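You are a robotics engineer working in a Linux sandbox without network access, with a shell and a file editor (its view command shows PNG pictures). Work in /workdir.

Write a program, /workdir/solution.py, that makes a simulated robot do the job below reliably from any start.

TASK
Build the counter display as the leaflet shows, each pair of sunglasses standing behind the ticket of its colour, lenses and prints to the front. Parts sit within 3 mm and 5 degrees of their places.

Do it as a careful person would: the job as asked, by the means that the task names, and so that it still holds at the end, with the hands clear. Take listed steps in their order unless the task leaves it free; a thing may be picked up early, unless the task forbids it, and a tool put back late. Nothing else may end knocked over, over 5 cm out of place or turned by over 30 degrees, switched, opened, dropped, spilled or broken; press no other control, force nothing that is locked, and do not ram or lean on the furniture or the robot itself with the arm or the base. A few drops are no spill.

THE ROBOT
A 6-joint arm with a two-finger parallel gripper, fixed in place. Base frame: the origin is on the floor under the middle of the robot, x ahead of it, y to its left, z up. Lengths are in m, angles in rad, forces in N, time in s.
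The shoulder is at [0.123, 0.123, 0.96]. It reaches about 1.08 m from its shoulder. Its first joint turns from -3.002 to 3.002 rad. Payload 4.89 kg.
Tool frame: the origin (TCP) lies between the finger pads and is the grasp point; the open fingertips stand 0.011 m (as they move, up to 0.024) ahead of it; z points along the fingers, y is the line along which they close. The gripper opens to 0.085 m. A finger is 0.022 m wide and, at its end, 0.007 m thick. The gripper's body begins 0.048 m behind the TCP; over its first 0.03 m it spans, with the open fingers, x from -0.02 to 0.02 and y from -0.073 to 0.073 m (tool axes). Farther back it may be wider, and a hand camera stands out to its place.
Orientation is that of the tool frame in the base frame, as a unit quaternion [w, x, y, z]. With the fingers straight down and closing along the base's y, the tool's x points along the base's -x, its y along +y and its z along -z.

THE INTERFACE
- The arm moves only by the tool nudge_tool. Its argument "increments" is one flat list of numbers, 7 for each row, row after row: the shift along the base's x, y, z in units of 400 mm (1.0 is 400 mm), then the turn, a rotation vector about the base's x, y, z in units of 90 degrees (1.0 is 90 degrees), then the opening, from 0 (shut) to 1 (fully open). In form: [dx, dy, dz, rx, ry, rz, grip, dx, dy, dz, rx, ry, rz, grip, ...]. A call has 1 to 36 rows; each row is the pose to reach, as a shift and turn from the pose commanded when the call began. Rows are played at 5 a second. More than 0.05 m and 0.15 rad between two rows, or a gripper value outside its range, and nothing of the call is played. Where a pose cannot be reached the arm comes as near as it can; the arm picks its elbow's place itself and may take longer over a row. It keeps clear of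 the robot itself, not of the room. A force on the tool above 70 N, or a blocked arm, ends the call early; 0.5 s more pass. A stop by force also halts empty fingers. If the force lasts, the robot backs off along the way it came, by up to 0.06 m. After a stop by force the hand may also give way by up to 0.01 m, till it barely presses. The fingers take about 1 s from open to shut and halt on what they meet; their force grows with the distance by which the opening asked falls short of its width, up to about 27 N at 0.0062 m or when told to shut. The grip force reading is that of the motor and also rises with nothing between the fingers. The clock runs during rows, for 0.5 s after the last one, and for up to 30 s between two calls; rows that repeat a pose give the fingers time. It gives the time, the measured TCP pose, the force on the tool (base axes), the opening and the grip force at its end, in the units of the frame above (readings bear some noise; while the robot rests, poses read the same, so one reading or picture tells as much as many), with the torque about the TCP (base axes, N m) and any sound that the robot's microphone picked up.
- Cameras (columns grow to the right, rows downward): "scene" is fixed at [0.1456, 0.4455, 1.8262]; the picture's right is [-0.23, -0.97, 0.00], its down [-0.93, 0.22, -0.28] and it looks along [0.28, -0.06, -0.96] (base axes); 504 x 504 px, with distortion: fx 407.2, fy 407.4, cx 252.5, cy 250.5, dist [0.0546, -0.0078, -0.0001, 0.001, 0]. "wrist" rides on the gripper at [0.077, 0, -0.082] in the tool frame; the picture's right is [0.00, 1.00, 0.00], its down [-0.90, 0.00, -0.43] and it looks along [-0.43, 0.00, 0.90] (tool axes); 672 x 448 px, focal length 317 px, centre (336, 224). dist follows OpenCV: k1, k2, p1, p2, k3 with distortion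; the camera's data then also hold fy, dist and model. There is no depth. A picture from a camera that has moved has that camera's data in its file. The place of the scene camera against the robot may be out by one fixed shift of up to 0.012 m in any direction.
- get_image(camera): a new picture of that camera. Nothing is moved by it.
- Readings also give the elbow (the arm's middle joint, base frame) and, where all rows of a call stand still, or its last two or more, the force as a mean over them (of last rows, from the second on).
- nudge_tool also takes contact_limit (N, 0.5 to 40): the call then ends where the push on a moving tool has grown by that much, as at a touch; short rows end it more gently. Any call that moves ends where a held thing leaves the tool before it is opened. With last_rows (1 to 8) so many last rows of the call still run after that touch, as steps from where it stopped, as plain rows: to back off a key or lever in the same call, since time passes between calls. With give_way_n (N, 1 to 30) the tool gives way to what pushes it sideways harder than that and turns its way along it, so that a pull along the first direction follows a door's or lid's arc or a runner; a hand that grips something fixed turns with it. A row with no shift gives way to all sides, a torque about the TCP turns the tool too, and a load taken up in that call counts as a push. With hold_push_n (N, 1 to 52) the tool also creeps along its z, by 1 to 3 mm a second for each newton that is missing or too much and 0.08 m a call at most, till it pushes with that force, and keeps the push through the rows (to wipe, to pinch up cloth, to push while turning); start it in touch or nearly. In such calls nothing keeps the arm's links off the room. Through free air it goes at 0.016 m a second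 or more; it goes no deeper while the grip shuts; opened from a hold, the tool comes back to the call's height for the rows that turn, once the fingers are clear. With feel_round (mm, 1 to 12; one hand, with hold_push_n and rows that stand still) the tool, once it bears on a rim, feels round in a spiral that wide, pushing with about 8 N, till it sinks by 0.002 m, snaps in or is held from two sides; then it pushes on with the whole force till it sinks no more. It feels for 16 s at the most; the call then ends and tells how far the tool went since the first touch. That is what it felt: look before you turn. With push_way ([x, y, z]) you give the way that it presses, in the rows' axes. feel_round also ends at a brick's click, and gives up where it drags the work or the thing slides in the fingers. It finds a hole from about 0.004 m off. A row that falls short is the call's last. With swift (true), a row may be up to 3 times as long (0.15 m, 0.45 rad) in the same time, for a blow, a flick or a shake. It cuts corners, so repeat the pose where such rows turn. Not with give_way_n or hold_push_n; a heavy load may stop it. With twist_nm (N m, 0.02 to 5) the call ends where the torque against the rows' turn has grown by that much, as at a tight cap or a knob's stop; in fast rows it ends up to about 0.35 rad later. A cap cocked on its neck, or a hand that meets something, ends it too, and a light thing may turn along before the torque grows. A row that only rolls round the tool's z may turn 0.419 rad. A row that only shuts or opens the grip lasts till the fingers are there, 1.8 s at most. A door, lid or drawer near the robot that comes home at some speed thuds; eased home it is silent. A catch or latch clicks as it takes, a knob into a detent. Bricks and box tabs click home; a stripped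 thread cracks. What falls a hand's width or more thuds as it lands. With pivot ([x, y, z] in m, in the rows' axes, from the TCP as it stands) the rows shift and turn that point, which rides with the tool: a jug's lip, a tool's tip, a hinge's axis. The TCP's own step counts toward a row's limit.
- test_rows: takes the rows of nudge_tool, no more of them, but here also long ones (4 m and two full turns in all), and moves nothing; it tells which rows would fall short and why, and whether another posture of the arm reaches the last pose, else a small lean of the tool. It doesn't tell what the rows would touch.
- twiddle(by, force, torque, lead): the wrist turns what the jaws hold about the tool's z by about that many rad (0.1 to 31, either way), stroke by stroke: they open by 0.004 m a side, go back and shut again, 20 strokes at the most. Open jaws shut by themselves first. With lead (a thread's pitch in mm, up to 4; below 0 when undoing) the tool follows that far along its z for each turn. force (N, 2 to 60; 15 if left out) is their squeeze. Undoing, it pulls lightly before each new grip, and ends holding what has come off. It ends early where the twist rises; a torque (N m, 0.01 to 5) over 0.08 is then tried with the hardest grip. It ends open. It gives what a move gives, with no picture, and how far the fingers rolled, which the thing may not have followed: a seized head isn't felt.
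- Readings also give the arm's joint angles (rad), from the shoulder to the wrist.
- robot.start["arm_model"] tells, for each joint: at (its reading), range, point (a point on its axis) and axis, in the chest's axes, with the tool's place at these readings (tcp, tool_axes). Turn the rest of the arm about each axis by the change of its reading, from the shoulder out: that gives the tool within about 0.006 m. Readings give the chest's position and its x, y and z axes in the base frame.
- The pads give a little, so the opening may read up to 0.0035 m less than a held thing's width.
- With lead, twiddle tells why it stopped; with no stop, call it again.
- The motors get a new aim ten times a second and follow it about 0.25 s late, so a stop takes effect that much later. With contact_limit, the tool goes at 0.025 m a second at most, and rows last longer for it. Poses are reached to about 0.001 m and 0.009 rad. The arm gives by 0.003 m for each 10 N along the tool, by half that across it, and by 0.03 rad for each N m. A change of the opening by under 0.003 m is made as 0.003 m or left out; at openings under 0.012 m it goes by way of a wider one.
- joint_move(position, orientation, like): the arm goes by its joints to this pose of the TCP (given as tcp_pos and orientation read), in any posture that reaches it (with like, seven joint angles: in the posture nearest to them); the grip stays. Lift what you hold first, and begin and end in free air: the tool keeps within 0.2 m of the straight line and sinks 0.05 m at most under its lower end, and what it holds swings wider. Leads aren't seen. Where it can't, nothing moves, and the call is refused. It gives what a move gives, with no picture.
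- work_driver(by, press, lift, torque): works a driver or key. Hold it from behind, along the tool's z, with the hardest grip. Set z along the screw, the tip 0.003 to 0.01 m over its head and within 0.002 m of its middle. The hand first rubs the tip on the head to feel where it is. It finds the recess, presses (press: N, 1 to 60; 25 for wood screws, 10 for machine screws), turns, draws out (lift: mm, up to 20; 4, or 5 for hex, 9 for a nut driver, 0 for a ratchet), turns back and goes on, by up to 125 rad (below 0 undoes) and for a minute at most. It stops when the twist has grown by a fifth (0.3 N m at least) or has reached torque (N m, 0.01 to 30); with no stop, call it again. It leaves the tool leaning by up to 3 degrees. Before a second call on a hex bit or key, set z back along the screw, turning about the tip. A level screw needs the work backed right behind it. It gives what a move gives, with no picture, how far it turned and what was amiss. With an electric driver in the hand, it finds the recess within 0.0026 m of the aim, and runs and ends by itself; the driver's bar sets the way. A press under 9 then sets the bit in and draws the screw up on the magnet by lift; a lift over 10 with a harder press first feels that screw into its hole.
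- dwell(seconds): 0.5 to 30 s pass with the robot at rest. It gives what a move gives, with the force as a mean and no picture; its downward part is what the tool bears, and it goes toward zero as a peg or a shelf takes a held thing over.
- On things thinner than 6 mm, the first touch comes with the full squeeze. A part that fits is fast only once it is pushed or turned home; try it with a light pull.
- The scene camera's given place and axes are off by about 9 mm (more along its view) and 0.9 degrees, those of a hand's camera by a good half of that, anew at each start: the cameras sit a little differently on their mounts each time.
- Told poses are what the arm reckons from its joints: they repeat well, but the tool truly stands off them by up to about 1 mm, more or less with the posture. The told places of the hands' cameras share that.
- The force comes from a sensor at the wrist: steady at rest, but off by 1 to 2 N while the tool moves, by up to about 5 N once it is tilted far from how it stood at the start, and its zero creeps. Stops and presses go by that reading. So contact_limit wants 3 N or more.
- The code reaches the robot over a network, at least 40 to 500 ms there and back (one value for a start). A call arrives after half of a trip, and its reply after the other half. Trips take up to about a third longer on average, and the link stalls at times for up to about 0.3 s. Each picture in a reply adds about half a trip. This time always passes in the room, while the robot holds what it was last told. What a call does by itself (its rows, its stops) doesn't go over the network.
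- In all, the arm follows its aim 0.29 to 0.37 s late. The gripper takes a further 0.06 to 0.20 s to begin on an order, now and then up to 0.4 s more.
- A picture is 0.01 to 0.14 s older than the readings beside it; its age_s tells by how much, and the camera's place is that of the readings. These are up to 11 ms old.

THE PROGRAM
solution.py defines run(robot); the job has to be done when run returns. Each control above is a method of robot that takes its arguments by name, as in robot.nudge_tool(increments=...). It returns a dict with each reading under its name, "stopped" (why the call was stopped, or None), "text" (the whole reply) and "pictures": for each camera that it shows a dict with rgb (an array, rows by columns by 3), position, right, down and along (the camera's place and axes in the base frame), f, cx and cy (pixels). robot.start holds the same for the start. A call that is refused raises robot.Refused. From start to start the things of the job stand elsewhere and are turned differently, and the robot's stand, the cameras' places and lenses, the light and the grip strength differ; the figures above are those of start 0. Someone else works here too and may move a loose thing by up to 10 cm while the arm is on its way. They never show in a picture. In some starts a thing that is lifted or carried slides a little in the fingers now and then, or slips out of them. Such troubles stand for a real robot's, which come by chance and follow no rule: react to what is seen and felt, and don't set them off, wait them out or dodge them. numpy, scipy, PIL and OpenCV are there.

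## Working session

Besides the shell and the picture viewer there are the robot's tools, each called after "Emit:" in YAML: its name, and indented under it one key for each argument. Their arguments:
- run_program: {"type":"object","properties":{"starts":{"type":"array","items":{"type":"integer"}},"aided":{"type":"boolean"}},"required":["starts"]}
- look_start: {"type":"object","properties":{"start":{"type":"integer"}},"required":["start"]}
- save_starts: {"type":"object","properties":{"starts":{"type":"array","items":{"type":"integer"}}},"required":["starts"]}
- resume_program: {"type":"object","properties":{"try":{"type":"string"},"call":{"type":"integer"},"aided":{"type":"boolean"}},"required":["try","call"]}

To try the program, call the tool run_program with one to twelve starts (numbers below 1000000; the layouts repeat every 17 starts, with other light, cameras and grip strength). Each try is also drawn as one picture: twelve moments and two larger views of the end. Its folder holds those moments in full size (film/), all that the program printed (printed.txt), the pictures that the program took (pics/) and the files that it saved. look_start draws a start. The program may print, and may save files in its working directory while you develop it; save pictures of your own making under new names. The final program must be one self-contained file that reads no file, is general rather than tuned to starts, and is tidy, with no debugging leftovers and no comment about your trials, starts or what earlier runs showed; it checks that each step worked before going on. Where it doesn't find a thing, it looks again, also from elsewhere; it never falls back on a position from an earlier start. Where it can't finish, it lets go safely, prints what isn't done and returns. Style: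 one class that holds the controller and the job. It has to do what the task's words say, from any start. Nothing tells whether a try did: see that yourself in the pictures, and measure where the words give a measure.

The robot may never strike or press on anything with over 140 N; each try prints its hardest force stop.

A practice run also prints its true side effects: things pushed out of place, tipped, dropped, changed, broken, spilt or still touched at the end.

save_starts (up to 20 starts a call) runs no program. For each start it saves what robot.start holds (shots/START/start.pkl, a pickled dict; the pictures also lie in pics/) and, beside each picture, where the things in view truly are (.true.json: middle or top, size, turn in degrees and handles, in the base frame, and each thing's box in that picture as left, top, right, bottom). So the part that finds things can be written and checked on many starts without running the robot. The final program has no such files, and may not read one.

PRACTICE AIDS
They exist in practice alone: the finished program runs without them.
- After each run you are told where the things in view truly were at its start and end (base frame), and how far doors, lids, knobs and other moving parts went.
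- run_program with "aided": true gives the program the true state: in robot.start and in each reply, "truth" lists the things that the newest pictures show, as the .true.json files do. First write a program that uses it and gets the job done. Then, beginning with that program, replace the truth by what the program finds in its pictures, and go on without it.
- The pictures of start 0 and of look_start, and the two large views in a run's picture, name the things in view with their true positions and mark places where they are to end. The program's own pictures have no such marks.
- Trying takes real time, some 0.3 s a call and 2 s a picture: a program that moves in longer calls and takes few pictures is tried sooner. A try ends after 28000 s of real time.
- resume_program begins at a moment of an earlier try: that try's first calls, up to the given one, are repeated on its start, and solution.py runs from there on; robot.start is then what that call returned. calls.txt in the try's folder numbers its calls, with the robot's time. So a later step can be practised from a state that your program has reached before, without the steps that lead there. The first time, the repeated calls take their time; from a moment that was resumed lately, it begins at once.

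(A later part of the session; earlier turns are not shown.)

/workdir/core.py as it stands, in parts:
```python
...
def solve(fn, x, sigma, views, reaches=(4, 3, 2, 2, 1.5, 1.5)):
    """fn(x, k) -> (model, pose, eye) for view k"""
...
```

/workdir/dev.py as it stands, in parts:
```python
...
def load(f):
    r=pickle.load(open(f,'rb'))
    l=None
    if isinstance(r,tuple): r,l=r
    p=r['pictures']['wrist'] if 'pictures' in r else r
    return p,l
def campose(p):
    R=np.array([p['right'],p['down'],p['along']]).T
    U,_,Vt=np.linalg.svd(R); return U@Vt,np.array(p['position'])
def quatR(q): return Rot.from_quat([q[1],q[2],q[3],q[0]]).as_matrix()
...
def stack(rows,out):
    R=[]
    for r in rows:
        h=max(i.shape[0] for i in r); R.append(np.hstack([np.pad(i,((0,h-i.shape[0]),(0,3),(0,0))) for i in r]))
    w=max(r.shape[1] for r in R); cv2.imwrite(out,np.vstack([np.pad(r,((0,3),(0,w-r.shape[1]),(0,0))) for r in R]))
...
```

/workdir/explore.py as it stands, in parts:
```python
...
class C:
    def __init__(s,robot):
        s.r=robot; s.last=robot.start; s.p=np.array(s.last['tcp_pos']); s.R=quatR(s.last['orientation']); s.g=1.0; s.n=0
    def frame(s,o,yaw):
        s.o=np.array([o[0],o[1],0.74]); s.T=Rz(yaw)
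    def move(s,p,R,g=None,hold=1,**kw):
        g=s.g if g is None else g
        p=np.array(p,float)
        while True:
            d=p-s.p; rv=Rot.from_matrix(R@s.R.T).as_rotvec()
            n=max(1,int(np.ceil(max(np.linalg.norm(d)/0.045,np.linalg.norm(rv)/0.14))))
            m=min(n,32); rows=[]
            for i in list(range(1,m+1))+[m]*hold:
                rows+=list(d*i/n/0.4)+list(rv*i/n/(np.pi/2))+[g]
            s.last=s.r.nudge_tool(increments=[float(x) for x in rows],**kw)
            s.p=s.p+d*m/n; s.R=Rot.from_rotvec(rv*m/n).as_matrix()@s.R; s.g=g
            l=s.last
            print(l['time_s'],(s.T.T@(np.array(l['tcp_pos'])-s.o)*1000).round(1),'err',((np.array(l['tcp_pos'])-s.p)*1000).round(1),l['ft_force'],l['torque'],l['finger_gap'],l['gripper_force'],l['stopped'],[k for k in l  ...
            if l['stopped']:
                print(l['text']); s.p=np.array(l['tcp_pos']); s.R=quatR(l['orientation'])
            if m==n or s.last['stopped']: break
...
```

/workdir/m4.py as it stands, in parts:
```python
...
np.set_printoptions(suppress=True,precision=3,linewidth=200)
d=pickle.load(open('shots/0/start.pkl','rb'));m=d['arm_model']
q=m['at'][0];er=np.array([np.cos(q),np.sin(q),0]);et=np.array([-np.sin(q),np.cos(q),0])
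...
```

View /workdir/v/a.png

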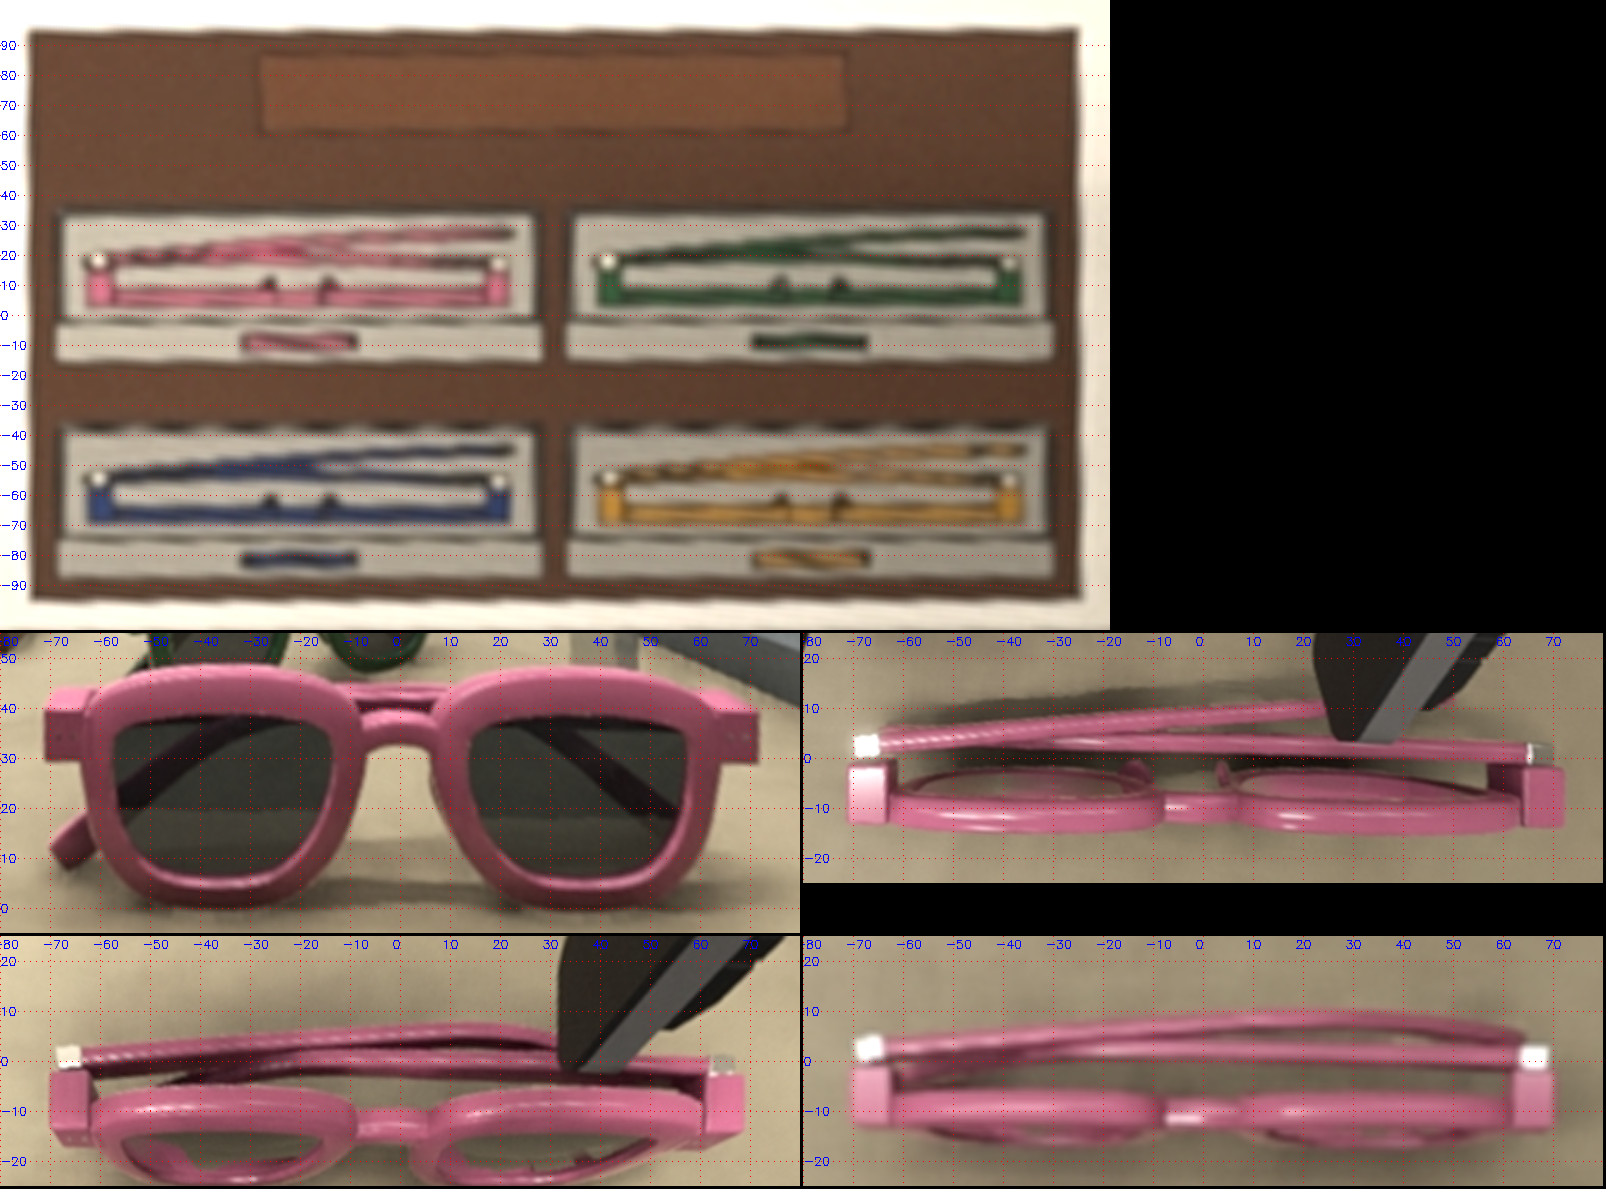

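```bash
cd /workdir
cat > main.py <<'E'
"""Builds the sunglasses counter display that the leaflet shows.

All lengths are in mm and all poses are 4 x 4 matrices in the robot's base frame.
A part's own frame has x to the right, y to the back and z up from its underside.
"""
import itertools
from types import SimpleNamespace as Record

import cv2
import numpy as np
from scipy.optimize import least_squares
from scipy.spatial.transform import Rotation

DEG = np.pi / 180


# ---------------------------------------------------------------- poses

def pose(x=0.0, y=0.0, z=0.0, yaw=0.0):
    c, s = np.cos(yaw), np.sin(yaw)
    return np.array([[c, -s, 0, x], [s, c, 0, y], [0, 0, 1, z], [0, 0, 0, 1.0]])


def twist(v):
    """The pose of a shift v[:3] and a rotation vector v[3:]; also for rows of them."""
    v = np.asarray(v, float)
    T = np.zeros(v.shape[:-1] + (4, 4))
    T[..., :3, :3] = Rotation.from_rotvec(v[..., 3:6]).as_matrix()
    T[..., :3, 3] = v[..., :3]
    T[..., 3, 3] = 1
    return T


def turn(axis, angle):
    return twist(np.r_[0, 0, 0, np.eye(3)["xyz".index(axis)] * angle])


def inv(T):
    return np.linalg.inv(T)


def apply(T, P):
    return np.asarray(P, float) @ T[:3, :3].T + T[:3, 3]


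def yaw_of(T):
    return np.arctan2(T[1, 0], T[0, 0])


def rotvec(T):
    return Rotation.from_matrix(T[..., :3, :3]).as_rotvec()


def shifted(T, d):
    U = T.copy()
    U[:3, 3] += d
    return U


def raised(T, dz):
    return shifted(T, (0, 0, dz))


DOWN = np.diag([-1.0, 1, -1, 1])
MOUNT = pose(77, 0, -81.7, 90 * DEG) @ turn("x", -25.5 * DEG)
TABLE_GUESS = 740.0

# ---------------------------------------------------------------- shapes


def block(w, d, z0, z1, x=0.0, y=0.0):
    return [[x - w / 2, y - d / 2, z0], [x + w / 2, y + d / 2, z1]]


def rim(w, d, z, x=0.0, y=0.0):
    c = [(x + a * w / 2, y + b * d / 2, z) for a, b in ((-1, -1), (1, -1), (1, 1), (-1, 1))]
    return [(c[i], c[(i + 1) % 4]) for i in range(4)]


def corners(w, d, z0, z1):
    return [((a * w / 2, b * d / 2, z0), (a * w / 2, b * d / 2, z1)) for a in (-1, 1) for b in (-1, 1)]


def shape(lines, boxes, step=2.0, **more):
    """Points and directions along a thing's edges, and the boxes that it fills."""
    points, directions = [], []
    for a, b in np.array(lines, float):
        length = np.linalg.norm(b - a)
        n = max(1, round(length / step))
        inset = min(1.2 / length, 0.2)
        points.append(a + (b - a) * (inset + (1 - 2 * inset) * (np.arange(n)[:, None] + 0.5) / n))
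        directions.append(np.tile((b - a) / length, (n, 1)))
    return Record(P=np.vstack(points), D=np.vstack(directions), boxes=np.array(boxes, float), **more)


HOLES = [(x, y, w, d) for s in (-1, 1)
         for x, y, w, d in ((85 * s, -56, 16.6, 16.6), (85 * s, 16, 16.6, 16.6), (75 * s, 74, 20.6, 14.6))]
BASE = shape(rim(350, 190, 22) + [e for x, y, w, d in HOLES for e in rim(w, d, 20.8, x, y)],
             [block(350, 190, 0, 20)], 3.0)


def fingertip(gap):
    """How far the fingertips stand ahead of the tool's origin."""
    return np.sqrt(57.5 ** 2 - (gap / 2 - 5.5) ** 2) - 33


def finger_boxes(gap):
    h, t = gap / 2, fingertip(gap)
    parts = ((h, h + 7.5, 11, t - 38, t), (h + 3, h + 14, 8, t - 38, t - 12),
             (h - 2, h + 31, 14, t - 60, t - 34), (0, 73, 20, -120, t - 48))
    return np.array([block(2 * w, b - a, z0, z1, 0, s * (a + b) / 2) for a, b, w, z0, z1 in parts for s in (-1, 1)])


def hidden(eye, P, boxes, margin):
    """Which of the points lie behind a box, seen from the eye."""
    d = P - eye
    d = np.where(abs(d) < 1e-9, 1e-9, d)[:, None]
    a, b = (boxes[:, 0] - margin - eye) / d, (boxes[:, 1] + margin - eye) / d
    near, far = np.minimum(a, b).max(2), np.maximum(a, b).min(2)
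    return ((near < far) & (near < 1) & (far > 0)).any(1)


# ---------------------------------------------------------------- pictures

def sample(image, uv):
    flat = uv.reshape(-1, 2).astype(np.float32)
    n = len(flat)
    flat = np.vstack([flat, np.zeros((1024 - n % 1024, 2), np.float32)]).reshape(-1, 1024, 2)
    out = cv2.remap(image, flat, None, cv2.INTER_LINEAR, borderMode=cv2.BORDER_REPLICATE)
    return out.reshape(-1, *image.shape[2:])[:n].reshape(*uv.shape[:-1], *image.shape[2:])


def pixels(view, C):
    """Pixel places of points given in the camera's frame."""
    xy = C[..., :2] / np.maximum(C[..., 2:], 1e-3)
    if view.dist is not None:
        r2 = np.minimum((xy ** 2).sum(-1, keepdims=True), 2.0)
        xy = xy * (1 + view.dist[0] * r2 + view.dist[1] * r2 ** 2)
    return xy * view.f + view.centre


def in_picture(view, uv, border=4):
    h, w = view.rgb.shape[:2]
    return (uv[..., 0] > border) & (uv[..., 0] < w - 1 - border) & (uv[..., 1] > border) & (uv[..., 1] < h - 1 - border)


def tints(rgb):
    """Log ratios of red and of blue to green, and log brightness."""
    log = np.log(rgb + 6)
    return np.stack([log[..., 0] - log[..., 1], log[..., 2] - log[..., 1], log[..., 1]], -1)


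def ramp(x, lo, hi):
    return np.clip((x - lo) / (hi - lo), 0, 1)


def edge_offsets(view, uv, normal, reach):
    """How far along its normal the nearest strong edge lies from each point, and its strength."""
    s = np.arange(-reach - 1, reach + 1.01, 0.5)
    line = uv[:, None] + s[:, None] * normal[:, None]
    along = (normal[:, ::-1] * (1, -1))[:, None]
    profile = sum(sample(view.smooth, line + k * along) for k in (-1.2, 0, 1.2)) / 3
    g = np.linalg.norm(profile[:, 2:] - profile[:, :-2], axis=2) / (profile[:, 1:-1].mean((1, 2))[:, None] + 30)
    s, a, b, c = s[2:-2], g[:, :-2], g[:, 1:-1], g[:, 2:]
    peaks = (b >= a) & (b > c)
    k = np.argmax(peaks * np.sqrt(b) * np.exp(-0.5 * (s / (0.7 * reach)) ** 2), axis=1)
    a, b, c, peak = (m[np.arange(len(k)), k] for m in (a, b, c, peaks))
    return s[k] + 0.25 * (a - c) / np.minimum(a - 2 * b + c, -1e-9) * peak, b * peak


def slopes(view, blur):
    """The picture's structure tensor at that blur, relative to its brightness."""
    if blur not in view.slopes:
        image = cv2.GaussianBlur(view.rgb, (0, 0), blur)
        gain = (max(blur, 1.0) / (image.mean(2, keepdims=True) + 30)).astype(np.float32)
        gx, gy = (cv2.Sobel(image, -1, dx, 1 - dx, ksize=1) * gain / 2 for dx in (1, 0))
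        view.slopes[blur] = np.stack([(gx * gx).sum(2), (gx * gy).sum(2), (gy * gy).sum(2)], -1)
    return view.slopes[blur]


def find_bars(evidence, cell, length, width, ring, count):
    """The places (column, row, yaw, score) where a bar of that size best fits a map."""
    half = int(np.hypot(length / 2 + ring, width / 2 + ring) / cell) + 2
    X, Y = np.meshgrid(*[np.arange(-half, half + 1) * cell] * 2)
    best, best_yaw = np.full(evidence.shape, -9, np.float32), np.zeros(evidence.shape)
    step = min(15 * DEG, 0.6 * width / length, 4 * cell / length)
    for yaw in np.arange(0, np.pi / (2 if length == width else 1), step):
        out = np.maximum(abs(X * np.cos(yaw) + Y * np.sin(yaw)) - length / 2,
                         abs(Y * np.cos(yaw) - X * np.sin(yaw)) - width / 2)
        inside = np.clip(0.5 - out / cell, 0, 1)
        around = np.clip(0.5 - (out - ring) / cell, 0, 1) - inside
        kernel = (inside / inside.sum() - around / around.sum()).astype(np.float32)
        score = cv2.filter2D(evidence, -1, kernel, borderType=cv2.BORDER_CONSTANT)
        best_yaw[score > best] = yaw
        best = np.maximum(best, score)
    found = []
    rows, columns = np.indices(best.shape)
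    for _ in range(count):
        row, column = np.unravel_index(np.argmax(best), best.shape)
        yaw = best_yaw[row, column]
        found.append((column, row, yaw, best[row, column]))
        dx, dy = (columns - column) * cell, (rows - row) * cell
        best[(abs(dx * np.cos(yaw) + dy * np.sin(yaw)) < 0.6 * length + 8)
             & (abs(dy * np.cos(yaw) - dx * np.sin(yaw)) < 0.6 * width + 8)] = -9
    return found


class DisplayBuilder:
    """The arm's controller, its eyes and the job."""

    def __init__(self, robot):
        self.robot = robot
        self.eye = MOUNT.copy()
        self.table = TABLE_GUESS
        self.things = []
        self.opening = 85.0
        self.take_reading(robot.start)
        self.measure_arm(robot.start)

    # ------------------------------------------------------------ the arm

    def take_reading(self, reading):
        self.reading = reading
        self.tool = np.eye(4)
        self.tool[:3, :3] = Rotation.from_quat(np.roll(reading["orientation"], -1)).as_matrix()
        self.tool[:3, 3] = np.array(reading["tcp_pos"]) * 1000
        self.gap = reading["finger_gap"] * 1000
        self.force = np.array(reading["ft_force"])

    def measure_arm(self, start):
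        model = start["arm_model"]
        p = np.array(model["point"] + [model["tcp"]]) * 1000
        side = np.array(model["axis"][1])
        flat = p - np.outer(p @ side, side)
        self.arm = Record(root=p[0] + np.array(start["chest position"]) * 1000, offset=(p[6] - p[0]) @ side,
                          upper=np.linalg.norm(flat[3] - flat[1]), fore=np.linalg.norm(flat[4] - flat[3]),
                          wrist=np.linalg.norm(np.cross(p[7] - p[5], model["axis"][6])),
                          hand=(p[7] - p[5]) @ model["axis"][6], roll=model["range"][6][1] - 0.12)

    def posture(self, T):
        """Where the joints stand for tool poses T, the reach to spare, and the last joint's angle."""
        arm, z = self.arm, T[..., :3, 2]
        hub = T[..., :3, 3] - arm.hand * z - arm.root
        q = np.arctan2(hub[..., 1], hub[..., 0]) - np.arcsin(np.minimum(arm.offset / np.hypot(hub[..., 0], hub[..., 1]), 1))
        side = np.stack([-np.sin(q), np.cos(q), 0 * q], -1)
        link = np.cross(z, side)
        link /= np.linalg.norm(link, axis=-1, keepdims=True)
        wrist = hub - arm.wrist * link - arm.offset * side
        span = np.linalg.norm(wrist, axis=-1, keepdims=True)
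        ahead = np.minimum((span ** 2 + arm.upper ** 2 - arm.fore ** 2) / (2 * span), arm.upper)
        elbow = (wrist * ahead + np.cross(wrist, side) * np.sqrt(arm.upper ** 2 - ahead ** 2)) / span
        back = -T[..., :3, 0]
        return Record(hub=hub + arm.root, wrist=wrist + arm.root, elbow=elbow + arm.root, side=side,
                      spare=arm.upper + arm.fore - 8 - span[..., 0],
                      roll=np.arctan2((np.cross(link, back) * z).sum(-1), (link * back).sum(-1)))

    def within_reach(self, T):
        """The poses, each drawn in toward the robot as far as the arm needs."""
        T = T.copy()
        for _ in range(6):
            inward = (self.arm.root - T[..., :3, 3]) * (1, 1, 0)
            inward /= np.linalg.norm(inward, axis=-1, keepdims=True)
            T[..., :3, 3] += inward * np.maximum(-self.posture(T).spare, 0)[..., None]
        return T

    def between(self, A, B, step=20.0):
        """Poses from A to B, with the wrist rolling the way that its joint allows."""
        ends = np.array([A, B])
        roll = self.posture(ends).roll
        bearing = np.arctan2(*(ends[:, 1::-1, 3] - self.arm.root[1::-1]).T)
        level = [pose(yaw=-b) @ T @ turn("z", -r) for T, b, r in zip(ends, bearing, roll)]
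        lean = rotvec(level[1] @ inv(level[0]))
        angle = np.linalg.norm(lean) + abs(roll[1] - roll[0] - bearing[1] + bearing[0])
        n = int(max(np.linalg.norm(B[:3, 3] - A[:3, 3]) / step, angle * 300 / step)) + 1
        path = []
        for s in np.arange(1, n + 1) / n:
            T = (pose(yaw=bearing[0] + s * (bearing[1] - bearing[0])) @ twist(np.r_[0, 0, 0, s * lean]) @ level[0]
                 @ turn("z", roll[0] + s * (roll[1] - roll[0])))
            T[:3, 3] = A[:3, 3] + s * (B[:3, 3] - A[:3, 3])
            path.append(T)
        return np.array(path)

    def play(self, poses, **options):
        """Plays the poses as rows; tells whether all of them ran."""
        origin = self.tool
        for first in range(0, len(poses), 36):
            chunk = np.array(poses[first:first + 36])
            rows = np.c_[(chunk[:, :3, 3] - origin[:3, 3]) / 400, rotvec(chunk @ inv(origin)) / (np.pi / 2),
                         np.full(len(chunk), np.clip(self.opening / 85, 0, 1))]
            self.take_reading(self.robot.nudge_tool(increments=rows.ravel().tolist(), **options))
            if self.reading["stopped"] or "out of reach" in self.reading["text"]:
                return False
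            origin = chunk[-1]
        return True

    def follow(self, path, pace=45.0, rest=2, **options):
        """Runs along a path of close poses at so many mm a row, and comes to rest."""
        path = np.concatenate([[self.tool], path])
        moves = np.c_[np.diff(path[:, :3, 3], axis=0), rotvec(path[1:] @ inv(path[:-1]))]
        cost = np.maximum(np.linalg.norm(moves[:, :3], axis=1) / pace, np.linalg.norm(moves[:, 3:], axis=1) / (0.003 * pace))
        clock = np.r_[0, np.cumsum(cost + 1e-9)]
        rows = []
        for t in np.linspace(0, clock[-1], int(clock[-1]) + 2)[1:]:
            i = min(np.searchsorted(clock, t), len(moves)) - 1
            part = moves[i] * (t - clock[i]) / (clock[i + 1] - clock[i])
            T = twist(np.r_[0, 0, 0, part[3:]]) @ path[i]
            T[:3, 3] = path[i, :3, 3] + part[:3]
            rows.append(T)
        return self.play(rows + rows[-1:] * rest, **options)

    def viewpoint(self, target, distance, heading, pitch=0.0, roll=0.0, above=6 * DEG):
        """The tool pose from which the hand camera shows the target a little above the picture's middle."""
        T = pose(*target, heading) @ turn("x", roll) @ turn("y", -pitch) @ DOWN
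        return T @ inv(self.eye @ turn("x", above) @ pose(z=distance))

    # ------------------------------------------------------------ the eyes

    def picture(self, camera="wrist"):
        return self.make_view(self.robot.get_image(camera=camera)["pictures"][camera], camera == "wrist")

    def make_view(self, picture, on_hand):
        told = np.eye(4)
        told[:3, :3] = Rotation.from_matrix(np.array([picture[k] for k in ("right", "down", "along")]).T).as_matrix()
        told[:3, 3] = np.array(picture["position"]) * 1000
        rgb = picture["rgb"].astype(np.float32)
        view = Record(rgb=rgb, smooth=cv2.GaussianBlur(rgb, (0, 0), 0.6), f=picture["f"], dist=picture.get("dist"),
                      centre=np.array([picture["cx"], picture["cy"]]) - 0.5, slopes={}, told=told, tool=None,
                      gap=self.gap, tcp=self.tool.copy())
        if on_hand:
            view.tool = told @ inv(MOUNT)
        return view

    def camera(self, view):
        return view.told if view.tool is None else view.tool @ self.eye

    def visible(self, view, form, T, others=()):
        """The edge points of a shape at T that a view shows: indices, pixels and normals."""
        camera = self.camera(view)
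        M = inv(camera) @ T
        C = apply(M, form.P)
        uv = pixels(view, C)
        along = pixels(view, apply(M, form.P + form.D)) - uv
        length = np.linalg.norm(along, axis=1)
        ok = (C[:, 2] > 20) & in_picture(view, uv) & (length * C[:, 2] / view.f > 0.15)
        screens = [(T, form.boxes, -0.25), (view.tool, finger_boxes(view.gap), 2.0)]
        for U, boxes, margin in screens + [(thing.T, thing.form.boxes, 0.5) for thing in others]:
            ok[ok] = ~hidden(apply(inv(U), camera[:3, 3]), apply(inv(U) @ T, form.P[ok]), boxes, margin)
        along = along[ok] / length[ok, None]
        return np.flatnonzero(ok), uv[ok], along[:, ::-1] * (-1, 1)

    def search(self, form, T, views, spans, steps, others=()):
        """The pose on a grid round T (shifts and turns in its own frame) whose edges the views bear out best."""
        axes = [np.arange(-round(a / b), round(a / b) + 1) * b if a else [0] for a, b in zip(spans, steps)]
        poses = T @ twist(np.array(list(itertools.product(*axes))))
        total, count = np.zeros(len(poses)), 0
        for view in views:
            index, _, normal = self.visible(view, form, T, others)
            keep = slice(None, None, len(index) // 160 + 1)
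            index, normal = index[keep], normal[keep]
            if len(index) < 5:
                continue
            M = (inv(self.camera(view)) @ poses).astype(np.float32)
            C = form.P[index].astype(np.float32) @ M[:, :3, :3].transpose(0, 2, 1) + M[:, None, :3, 3]
            blur = float(np.clip(round(0.9 * steps[0] * view.f / np.median(C[0, :, 2])) / 2, 1, 6))
            weights = np.c_[normal[:, 0] ** 2, 2 * normal[:, 0] * normal[:, 1], normal[:, 1] ** 2].astype(np.float32)
            S = sample(slopes(view, blur), pixels(view, C))
            across = np.maximum((S * weights).sum(-1), 0)
            strength = np.sqrt(np.maximum(2 * across - S[..., 0] - S[..., 2], 0))
            total += (strength / (strength + 0.08)).sum(1)
            count += len(index)
        return poses[np.argmax(total)], total.max() / max(count, 1)

    def adjust(self, form, place, sigma, views, others=(), reaches=(3, 2, 2, 1.5)):
        """Fits x, of spread sigma, so that the shape at place(x, view), in the camera's frame, lies on the views' edges."""
        sigma = np.array(sigma, float)
        x = np.zeros(len(sigma))
        for reach in reaches:
            matches = []
            for view in views:
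                index, uv, normal = self.visible(view, form, self.camera(view) @ place(x, view), others)
                if len(index):
                    offset, strength = edge_offsets(view, uv, normal, reach)
                    matches.append((view, form.P[index], uv + offset[:, None] * normal, normal, ramp(strength, 0.02, 0.1)))
            if not matches:
                return Record(x=x, good=0.0, count=0, spread=sigma)

            def misses(x):
                return np.concatenate([((pixels(v, apply(place(x, v), P)) - q) * n).sum(1) for v, P, q, n, _ in matches])

            trust, r = np.concatenate([m[4] for m in matches]), misses(x)
            J = np.array([(misses(x + e * 1e-3) - r) / 1e-3 for e in np.diag(sigma)]).T
            u = np.zeros(len(x))
            for _ in range(4):
                w = trust / (1 + ((r + J @ u) / (0.3 * reach)) ** 2) ** 2
                H = (J.T * w) @ J + np.eye(len(x))
                u = -np.linalg.solve(H, J.T @ (w * r) + x / sigma)
            x, r = x + u * sigma, r + J @ u
        return Record(x=x, good=np.mean((abs(r) < 0.7) & (trust > 0.2)), count=len(r),
                      spread=np.sqrt(np.diag(inv(H))) * sigma)

    def fit(self, form, T, views, sigma, others=(), **options):
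        """The pose near T, within the spreads sigma in its own frame, that fits the views' edges."""
        result = self.adjust(form, lambda x, view: inv(self.camera(view)) @ T @ twist(x), np.add(sigma, 1e-6), views,
                             others, **options)
        result.T = T @ twist(result.x)
        return result

    def plan_map(self, views, images, frame, size, cell):
        """The views' images laid onto the level plane of a frame, and averaged."""
        X, Y = np.meshgrid(*[np.arange(-s / 2, s / 2, cell) for s in size])
        P = apply(frame, np.stack([X, Y, 0 * X], -1).reshape(-1, 3))
        total, weight = np.zeros(len(P), np.float32), np.zeros(len(P), np.float32)
        for view, image in zip(views, images):
            camera = self.camera(view)
            C = apply(inv(camera), P)
            uv = pixels(view, C)
            ok = np.flatnonzero((C[:, 2] > 20) & in_picture(view, uv, 1))
            w = ((camera[2, 3] - frame[2, 3]) / np.linalg.norm(C[ok], axis=1)) ** 4
            if view.tool is not None:
                w = w * sample(self.past_fingers(view), uv[ok])
            total[ok] += w * sample(image, uv[ok])
            weight[ok] += w
        return (total / np.maximum(weight, 0.02)).reshape(X.shape)

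    def past_fingers(self, view):
        """A mask of the pixels that the fingers leave free."""
        mask = np.ones(view.rgb.shape[:2], np.float32)
        for lo, hi in finger_boxes(view.gap)[:6] + [[-2], [2]]:
            uv = pixels(view, apply(inv(self.eye), list(itertools.product(*zip(lo, hi)))))
            cv2.fillConvexPoly(mask, cv2.convexHull(np.clip(uv, -9999, 9999).astype(np.int32)), 0)
        return mask

    def bars(self, views, images, frame, size, cell, bar, count):
        """Poses and scores of the best fits of a bar (length, width, ring) in the plane of a frame."""
        found = find_bars(self.plan_map(views, images, frame, size, cell), cell, *bar, count)
        return [(frame @ pose(c * cell - size[0] / 2, r * cell - size[1] / 2, 0, yaw), score) for c, r, yaw, score in found]

    def spot_base(self, view, frame, size):
        """The base's rough pose, from the colour of its wood."""
        tint = tints(view.smooth)
        usual = np.median(tint[tint[..., 2] > np.percentile(tint[..., 2], 60)], axis=0)
        wood = ramp(tint[..., 0] - usual[0], 0.08, 0.25) * ramp(tint[..., 2] - usual[2], -1.8, -1.4)
        (T, score), = self.bars([view], [wood.astype(np.float32)], raised(frame, 22), size, 4.0, (350, 190, 25), 1)
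        return raised(T, -22), score

    def calibrate(self, rough):
        """Looks at the base from several sides and finds both its pose and the hand camera's true mount."""
        out = rough[:2, 3] - self.arm.root[:2]
        heading = yaw_of(rough) + np.sign(rough[:2, 1] @ out) * np.pi / 2
        views, sightings = [], []
        for swing, pitch, roll, distance in ((0, -5, 0, 340), (-90, -5, 0, 330), (-30, -5, 30, 300), (0, 30, 0, 290),
                                             (30, -5, -30, 300), (90, -5, 0, 330), (0, 0, 0, 230)):
            T = self.viewpoint(apply(rough, (0, 0, 22)), distance, heading + swing * DEG, pitch * DEG, roll * DEG)
            self.follow(self.within_reach(self.between(self.tool, T)))
            view = self.picture()
            if not views:
                rough = self.spot_base(view, rough, (600, 450))[0]
            tries = [self.search(BASE, rough @ pose(yaw=flip), [view], (20, 20, 24, 0, 0, 3 * DEG), (4, 4, 8, 1, 1, 1.5 * DEG))
                     for flip in ((0,) if views else (0, np.pi))]
            tries = [self.search(BASE, T, [view], (4, 4, 6, 0, 0, DEG), (1, 1, 2, 1, 1, 0.5 * DEG)) for T, _ in tries]
            seen = self.fit(BASE, max(tries, key=lambda t: t[1])[0], [view], (5, 5, 5, 0.02, 0.02, 0.02))
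            print("calib", round(seen.good, 2), seen.count, [round(t[1], 2) for t in tries])
            if seen.good > 0.55:
                views.append(view)
                sightings.append(inv(self.camera(view)) @ seen.T)
                rough = pose(*seen.T[:3, 3], yaw_of(seen.T))
        if len(views) < 5:
            return None

        def place(x, view):
            return inv(view.tool @ self.eye @ twist(x[4:])) @ rough @ pose(*x[:4])

        def misses(x):
            return np.concatenate([(pixels(v, apply(place(x, v), BASE.P[::20])) - pixels(v, apply(M, BASE.P[::20]))).ravel()
                                   for v, M in zip(views, sightings)])

        sigma = (5, 5, 5, 0.02, 5, 5, 5, 0.01, 0.01, 0.01)
        x = least_squares(misses, np.zeros(10), x_scale=sigma, loss="soft_l1").x
        self.eye, rough = self.eye @ twist(x[4:]), rough @ pose(*x[:4])
        result = self.adjust(BASE, place, sigma, views)
        self.eye, rough = self.eye @ twist(result.x[4:]), rough @ pose(*result.x[:4])
        self.table, self.heading = rough[2, 3], heading
        print("calibrated", result.good, (inv(MOUNT) @ self.eye)[:3, 3], rough[:3, 3], yaw_of(rough) / DEG)
        return rough
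E
cat > rec.py <<'E'
import pickle,sys
class Rec:
    def __init__(s,robot): s._r=robot; s.start=robot.start; s.Refused=robot.Refused; s.f=open('log.pkl','wb'); pickle.dump(('start',{},robot.start),s.f); s.n=0
    def __getattr__(s,name):
        def call(**kw):
            r=getattr(s._r,name)(**kw); s.n+=1; pickle.dump((name,kw,r),s.f); s.f.flush(); return r
        return call
def read(d):
    f=open(d+'/log.pkl','rb');out=[]
    while True:
        try: out.append(pickle.load(f))
        except EOFError: return out
E
cat > solution.py <<'E'
import sys; sys.path.insert(0,'/workdir')
from main import *
from rec import Rec
import pickle
def run(robot):
    robot=Rec(robot)
    c=DisplayBuilder(robot)
    rough,score=c.spot_base(c.make_view(robot.start['pictures']['scene'],False),pose(600,300,c.table),(1200,1800))
    print(rough[:3,3],yaw_of(rough)/DEG,score)
    c.follow([raised(c.tool,max(0,1030-c.tool[2,3]))])
    B=c.calibrate(rough)
    F=pose(*B[:3,3],c.heading-np.pi/2)
    for u,v,sw,pi_,d in ((-400,60,20,5,400),(-400,-170,0,-10,380),(-130,-170,0,-10,380),(130,-170,0,-10,380),(400,-170,0,-10,380),(420,60,-20,5,420),(0,200,0,20,330)):
        T=c.viewpoint(apply(F,(u,v,20)),d,c.heading+sw*DEG,pi_*DEG)
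        c.follow(c.within_reach(c.between(c.tool,T))); c.picture()
    pickle.dump((c.eye,B,c.heading),open('cal.pkl','wb'))
E
python3 -c "
from main import *
import pickle,json,time
class R: pass
for s in range(17):
    r=R();r.start=pickle.load(open(f'shots/{s}/start.pkl','rb'));c=DisplayBuilder(r);t=time.time()
    T,sc=c.spot_base(c.make_view(r.start['pictures']['scene'],False),pose(600,300,c.table),(1200,1800))
    b=json.load(open(f'shots/{s}/pics/000_scene.true.json'))['things'][0]
    p=c.posture(c.tool)
    print(s,(T[:2,3]-np.array(b['centre'][:2])*1000).round(),round((yaw_of(T)/DEG-b['yaw']+90)%180-90,1),round(float(sc),2),round(time.time()-t,1),round(p.roll-r.start['joint angles'][6],3),(p.elbow+7*p.side-np.array(r.start['elbow'])*1000).round(1))
print(c.arm)
"
```

```text
0 [10. -4.] -1.4 0.88 0.3 -0.0 [ 0.2 -0.1 -0.5]
1 [-20. -30.] -1.0 0.87 0.3 0.0 [0.6 0.3 0.3]
2 [-17.   6.] -1.2 0.86 0.3 0.0 [-0.5  0.4  0.1]
3 [  4. -14.] 2.2 0.74 0.3 0.0 [ 0.7 -0.2 -0.2]
4 [  4. -19.] -2.0 0.91 0.3 -0.0 [ 0.5 -0.5 -0.3]
5 [19. -2.] -0.9 0.76 0.3 0.002 [-0.4  0.1 -0.4]
6 [ -1. -10.] -1.4 0.63 0.3 0.002 [-0.  -0.3  0.2]
7 [  3. -16.] 0.2 0.86 0.3 -0.002 [0.1 0.1 0. ]
8 [ 13. -10.] 0.4 0.8 0.3 0.001 [0.6 0.1 0.2]
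9 [-4. 17.] -1.0 0.85 0.3 -0.0 [-0.6  0.6 -0. ]
10 [-19. -10.] 0.4 0.92 0.3 0.0 [-0.3 -0.2  0.3]
11 [-4.  1.] -1.2 0.84 0.3 0.001 [-0.1 -0.1 -0.2]
12 [-5.  1.] -2.0 0.85 0.3 -0.001 [-0.3  0.   0.3]
13 [-9. 24.] 1.6 0.82 0.3 0.0 [0.1 0.1 0.2]
14 [ 5. -2.] -0.4 0.87 0.3 0.001 [ 0.3  0.2 -0.5]
15 [14. -3.] -0.4 0.86 0.3 -0.001 [ 0.1  0.2 -0.6]
16 [21.  7.] -0.8 0.87 0.3 -0.0 [-0.1  0.1 -0.1]
namespace(root=array([6.010e+01, 2.000e-01, 9.599e+02]), offset=np.float64(134.00964000000002), upper=np.float64(424.9723590977696), fore=np.float64(391.9782603560592), wrist=np.float64(99.98583937846149), hand=np.float64(242.04197000000002), roll=2.93433)
```

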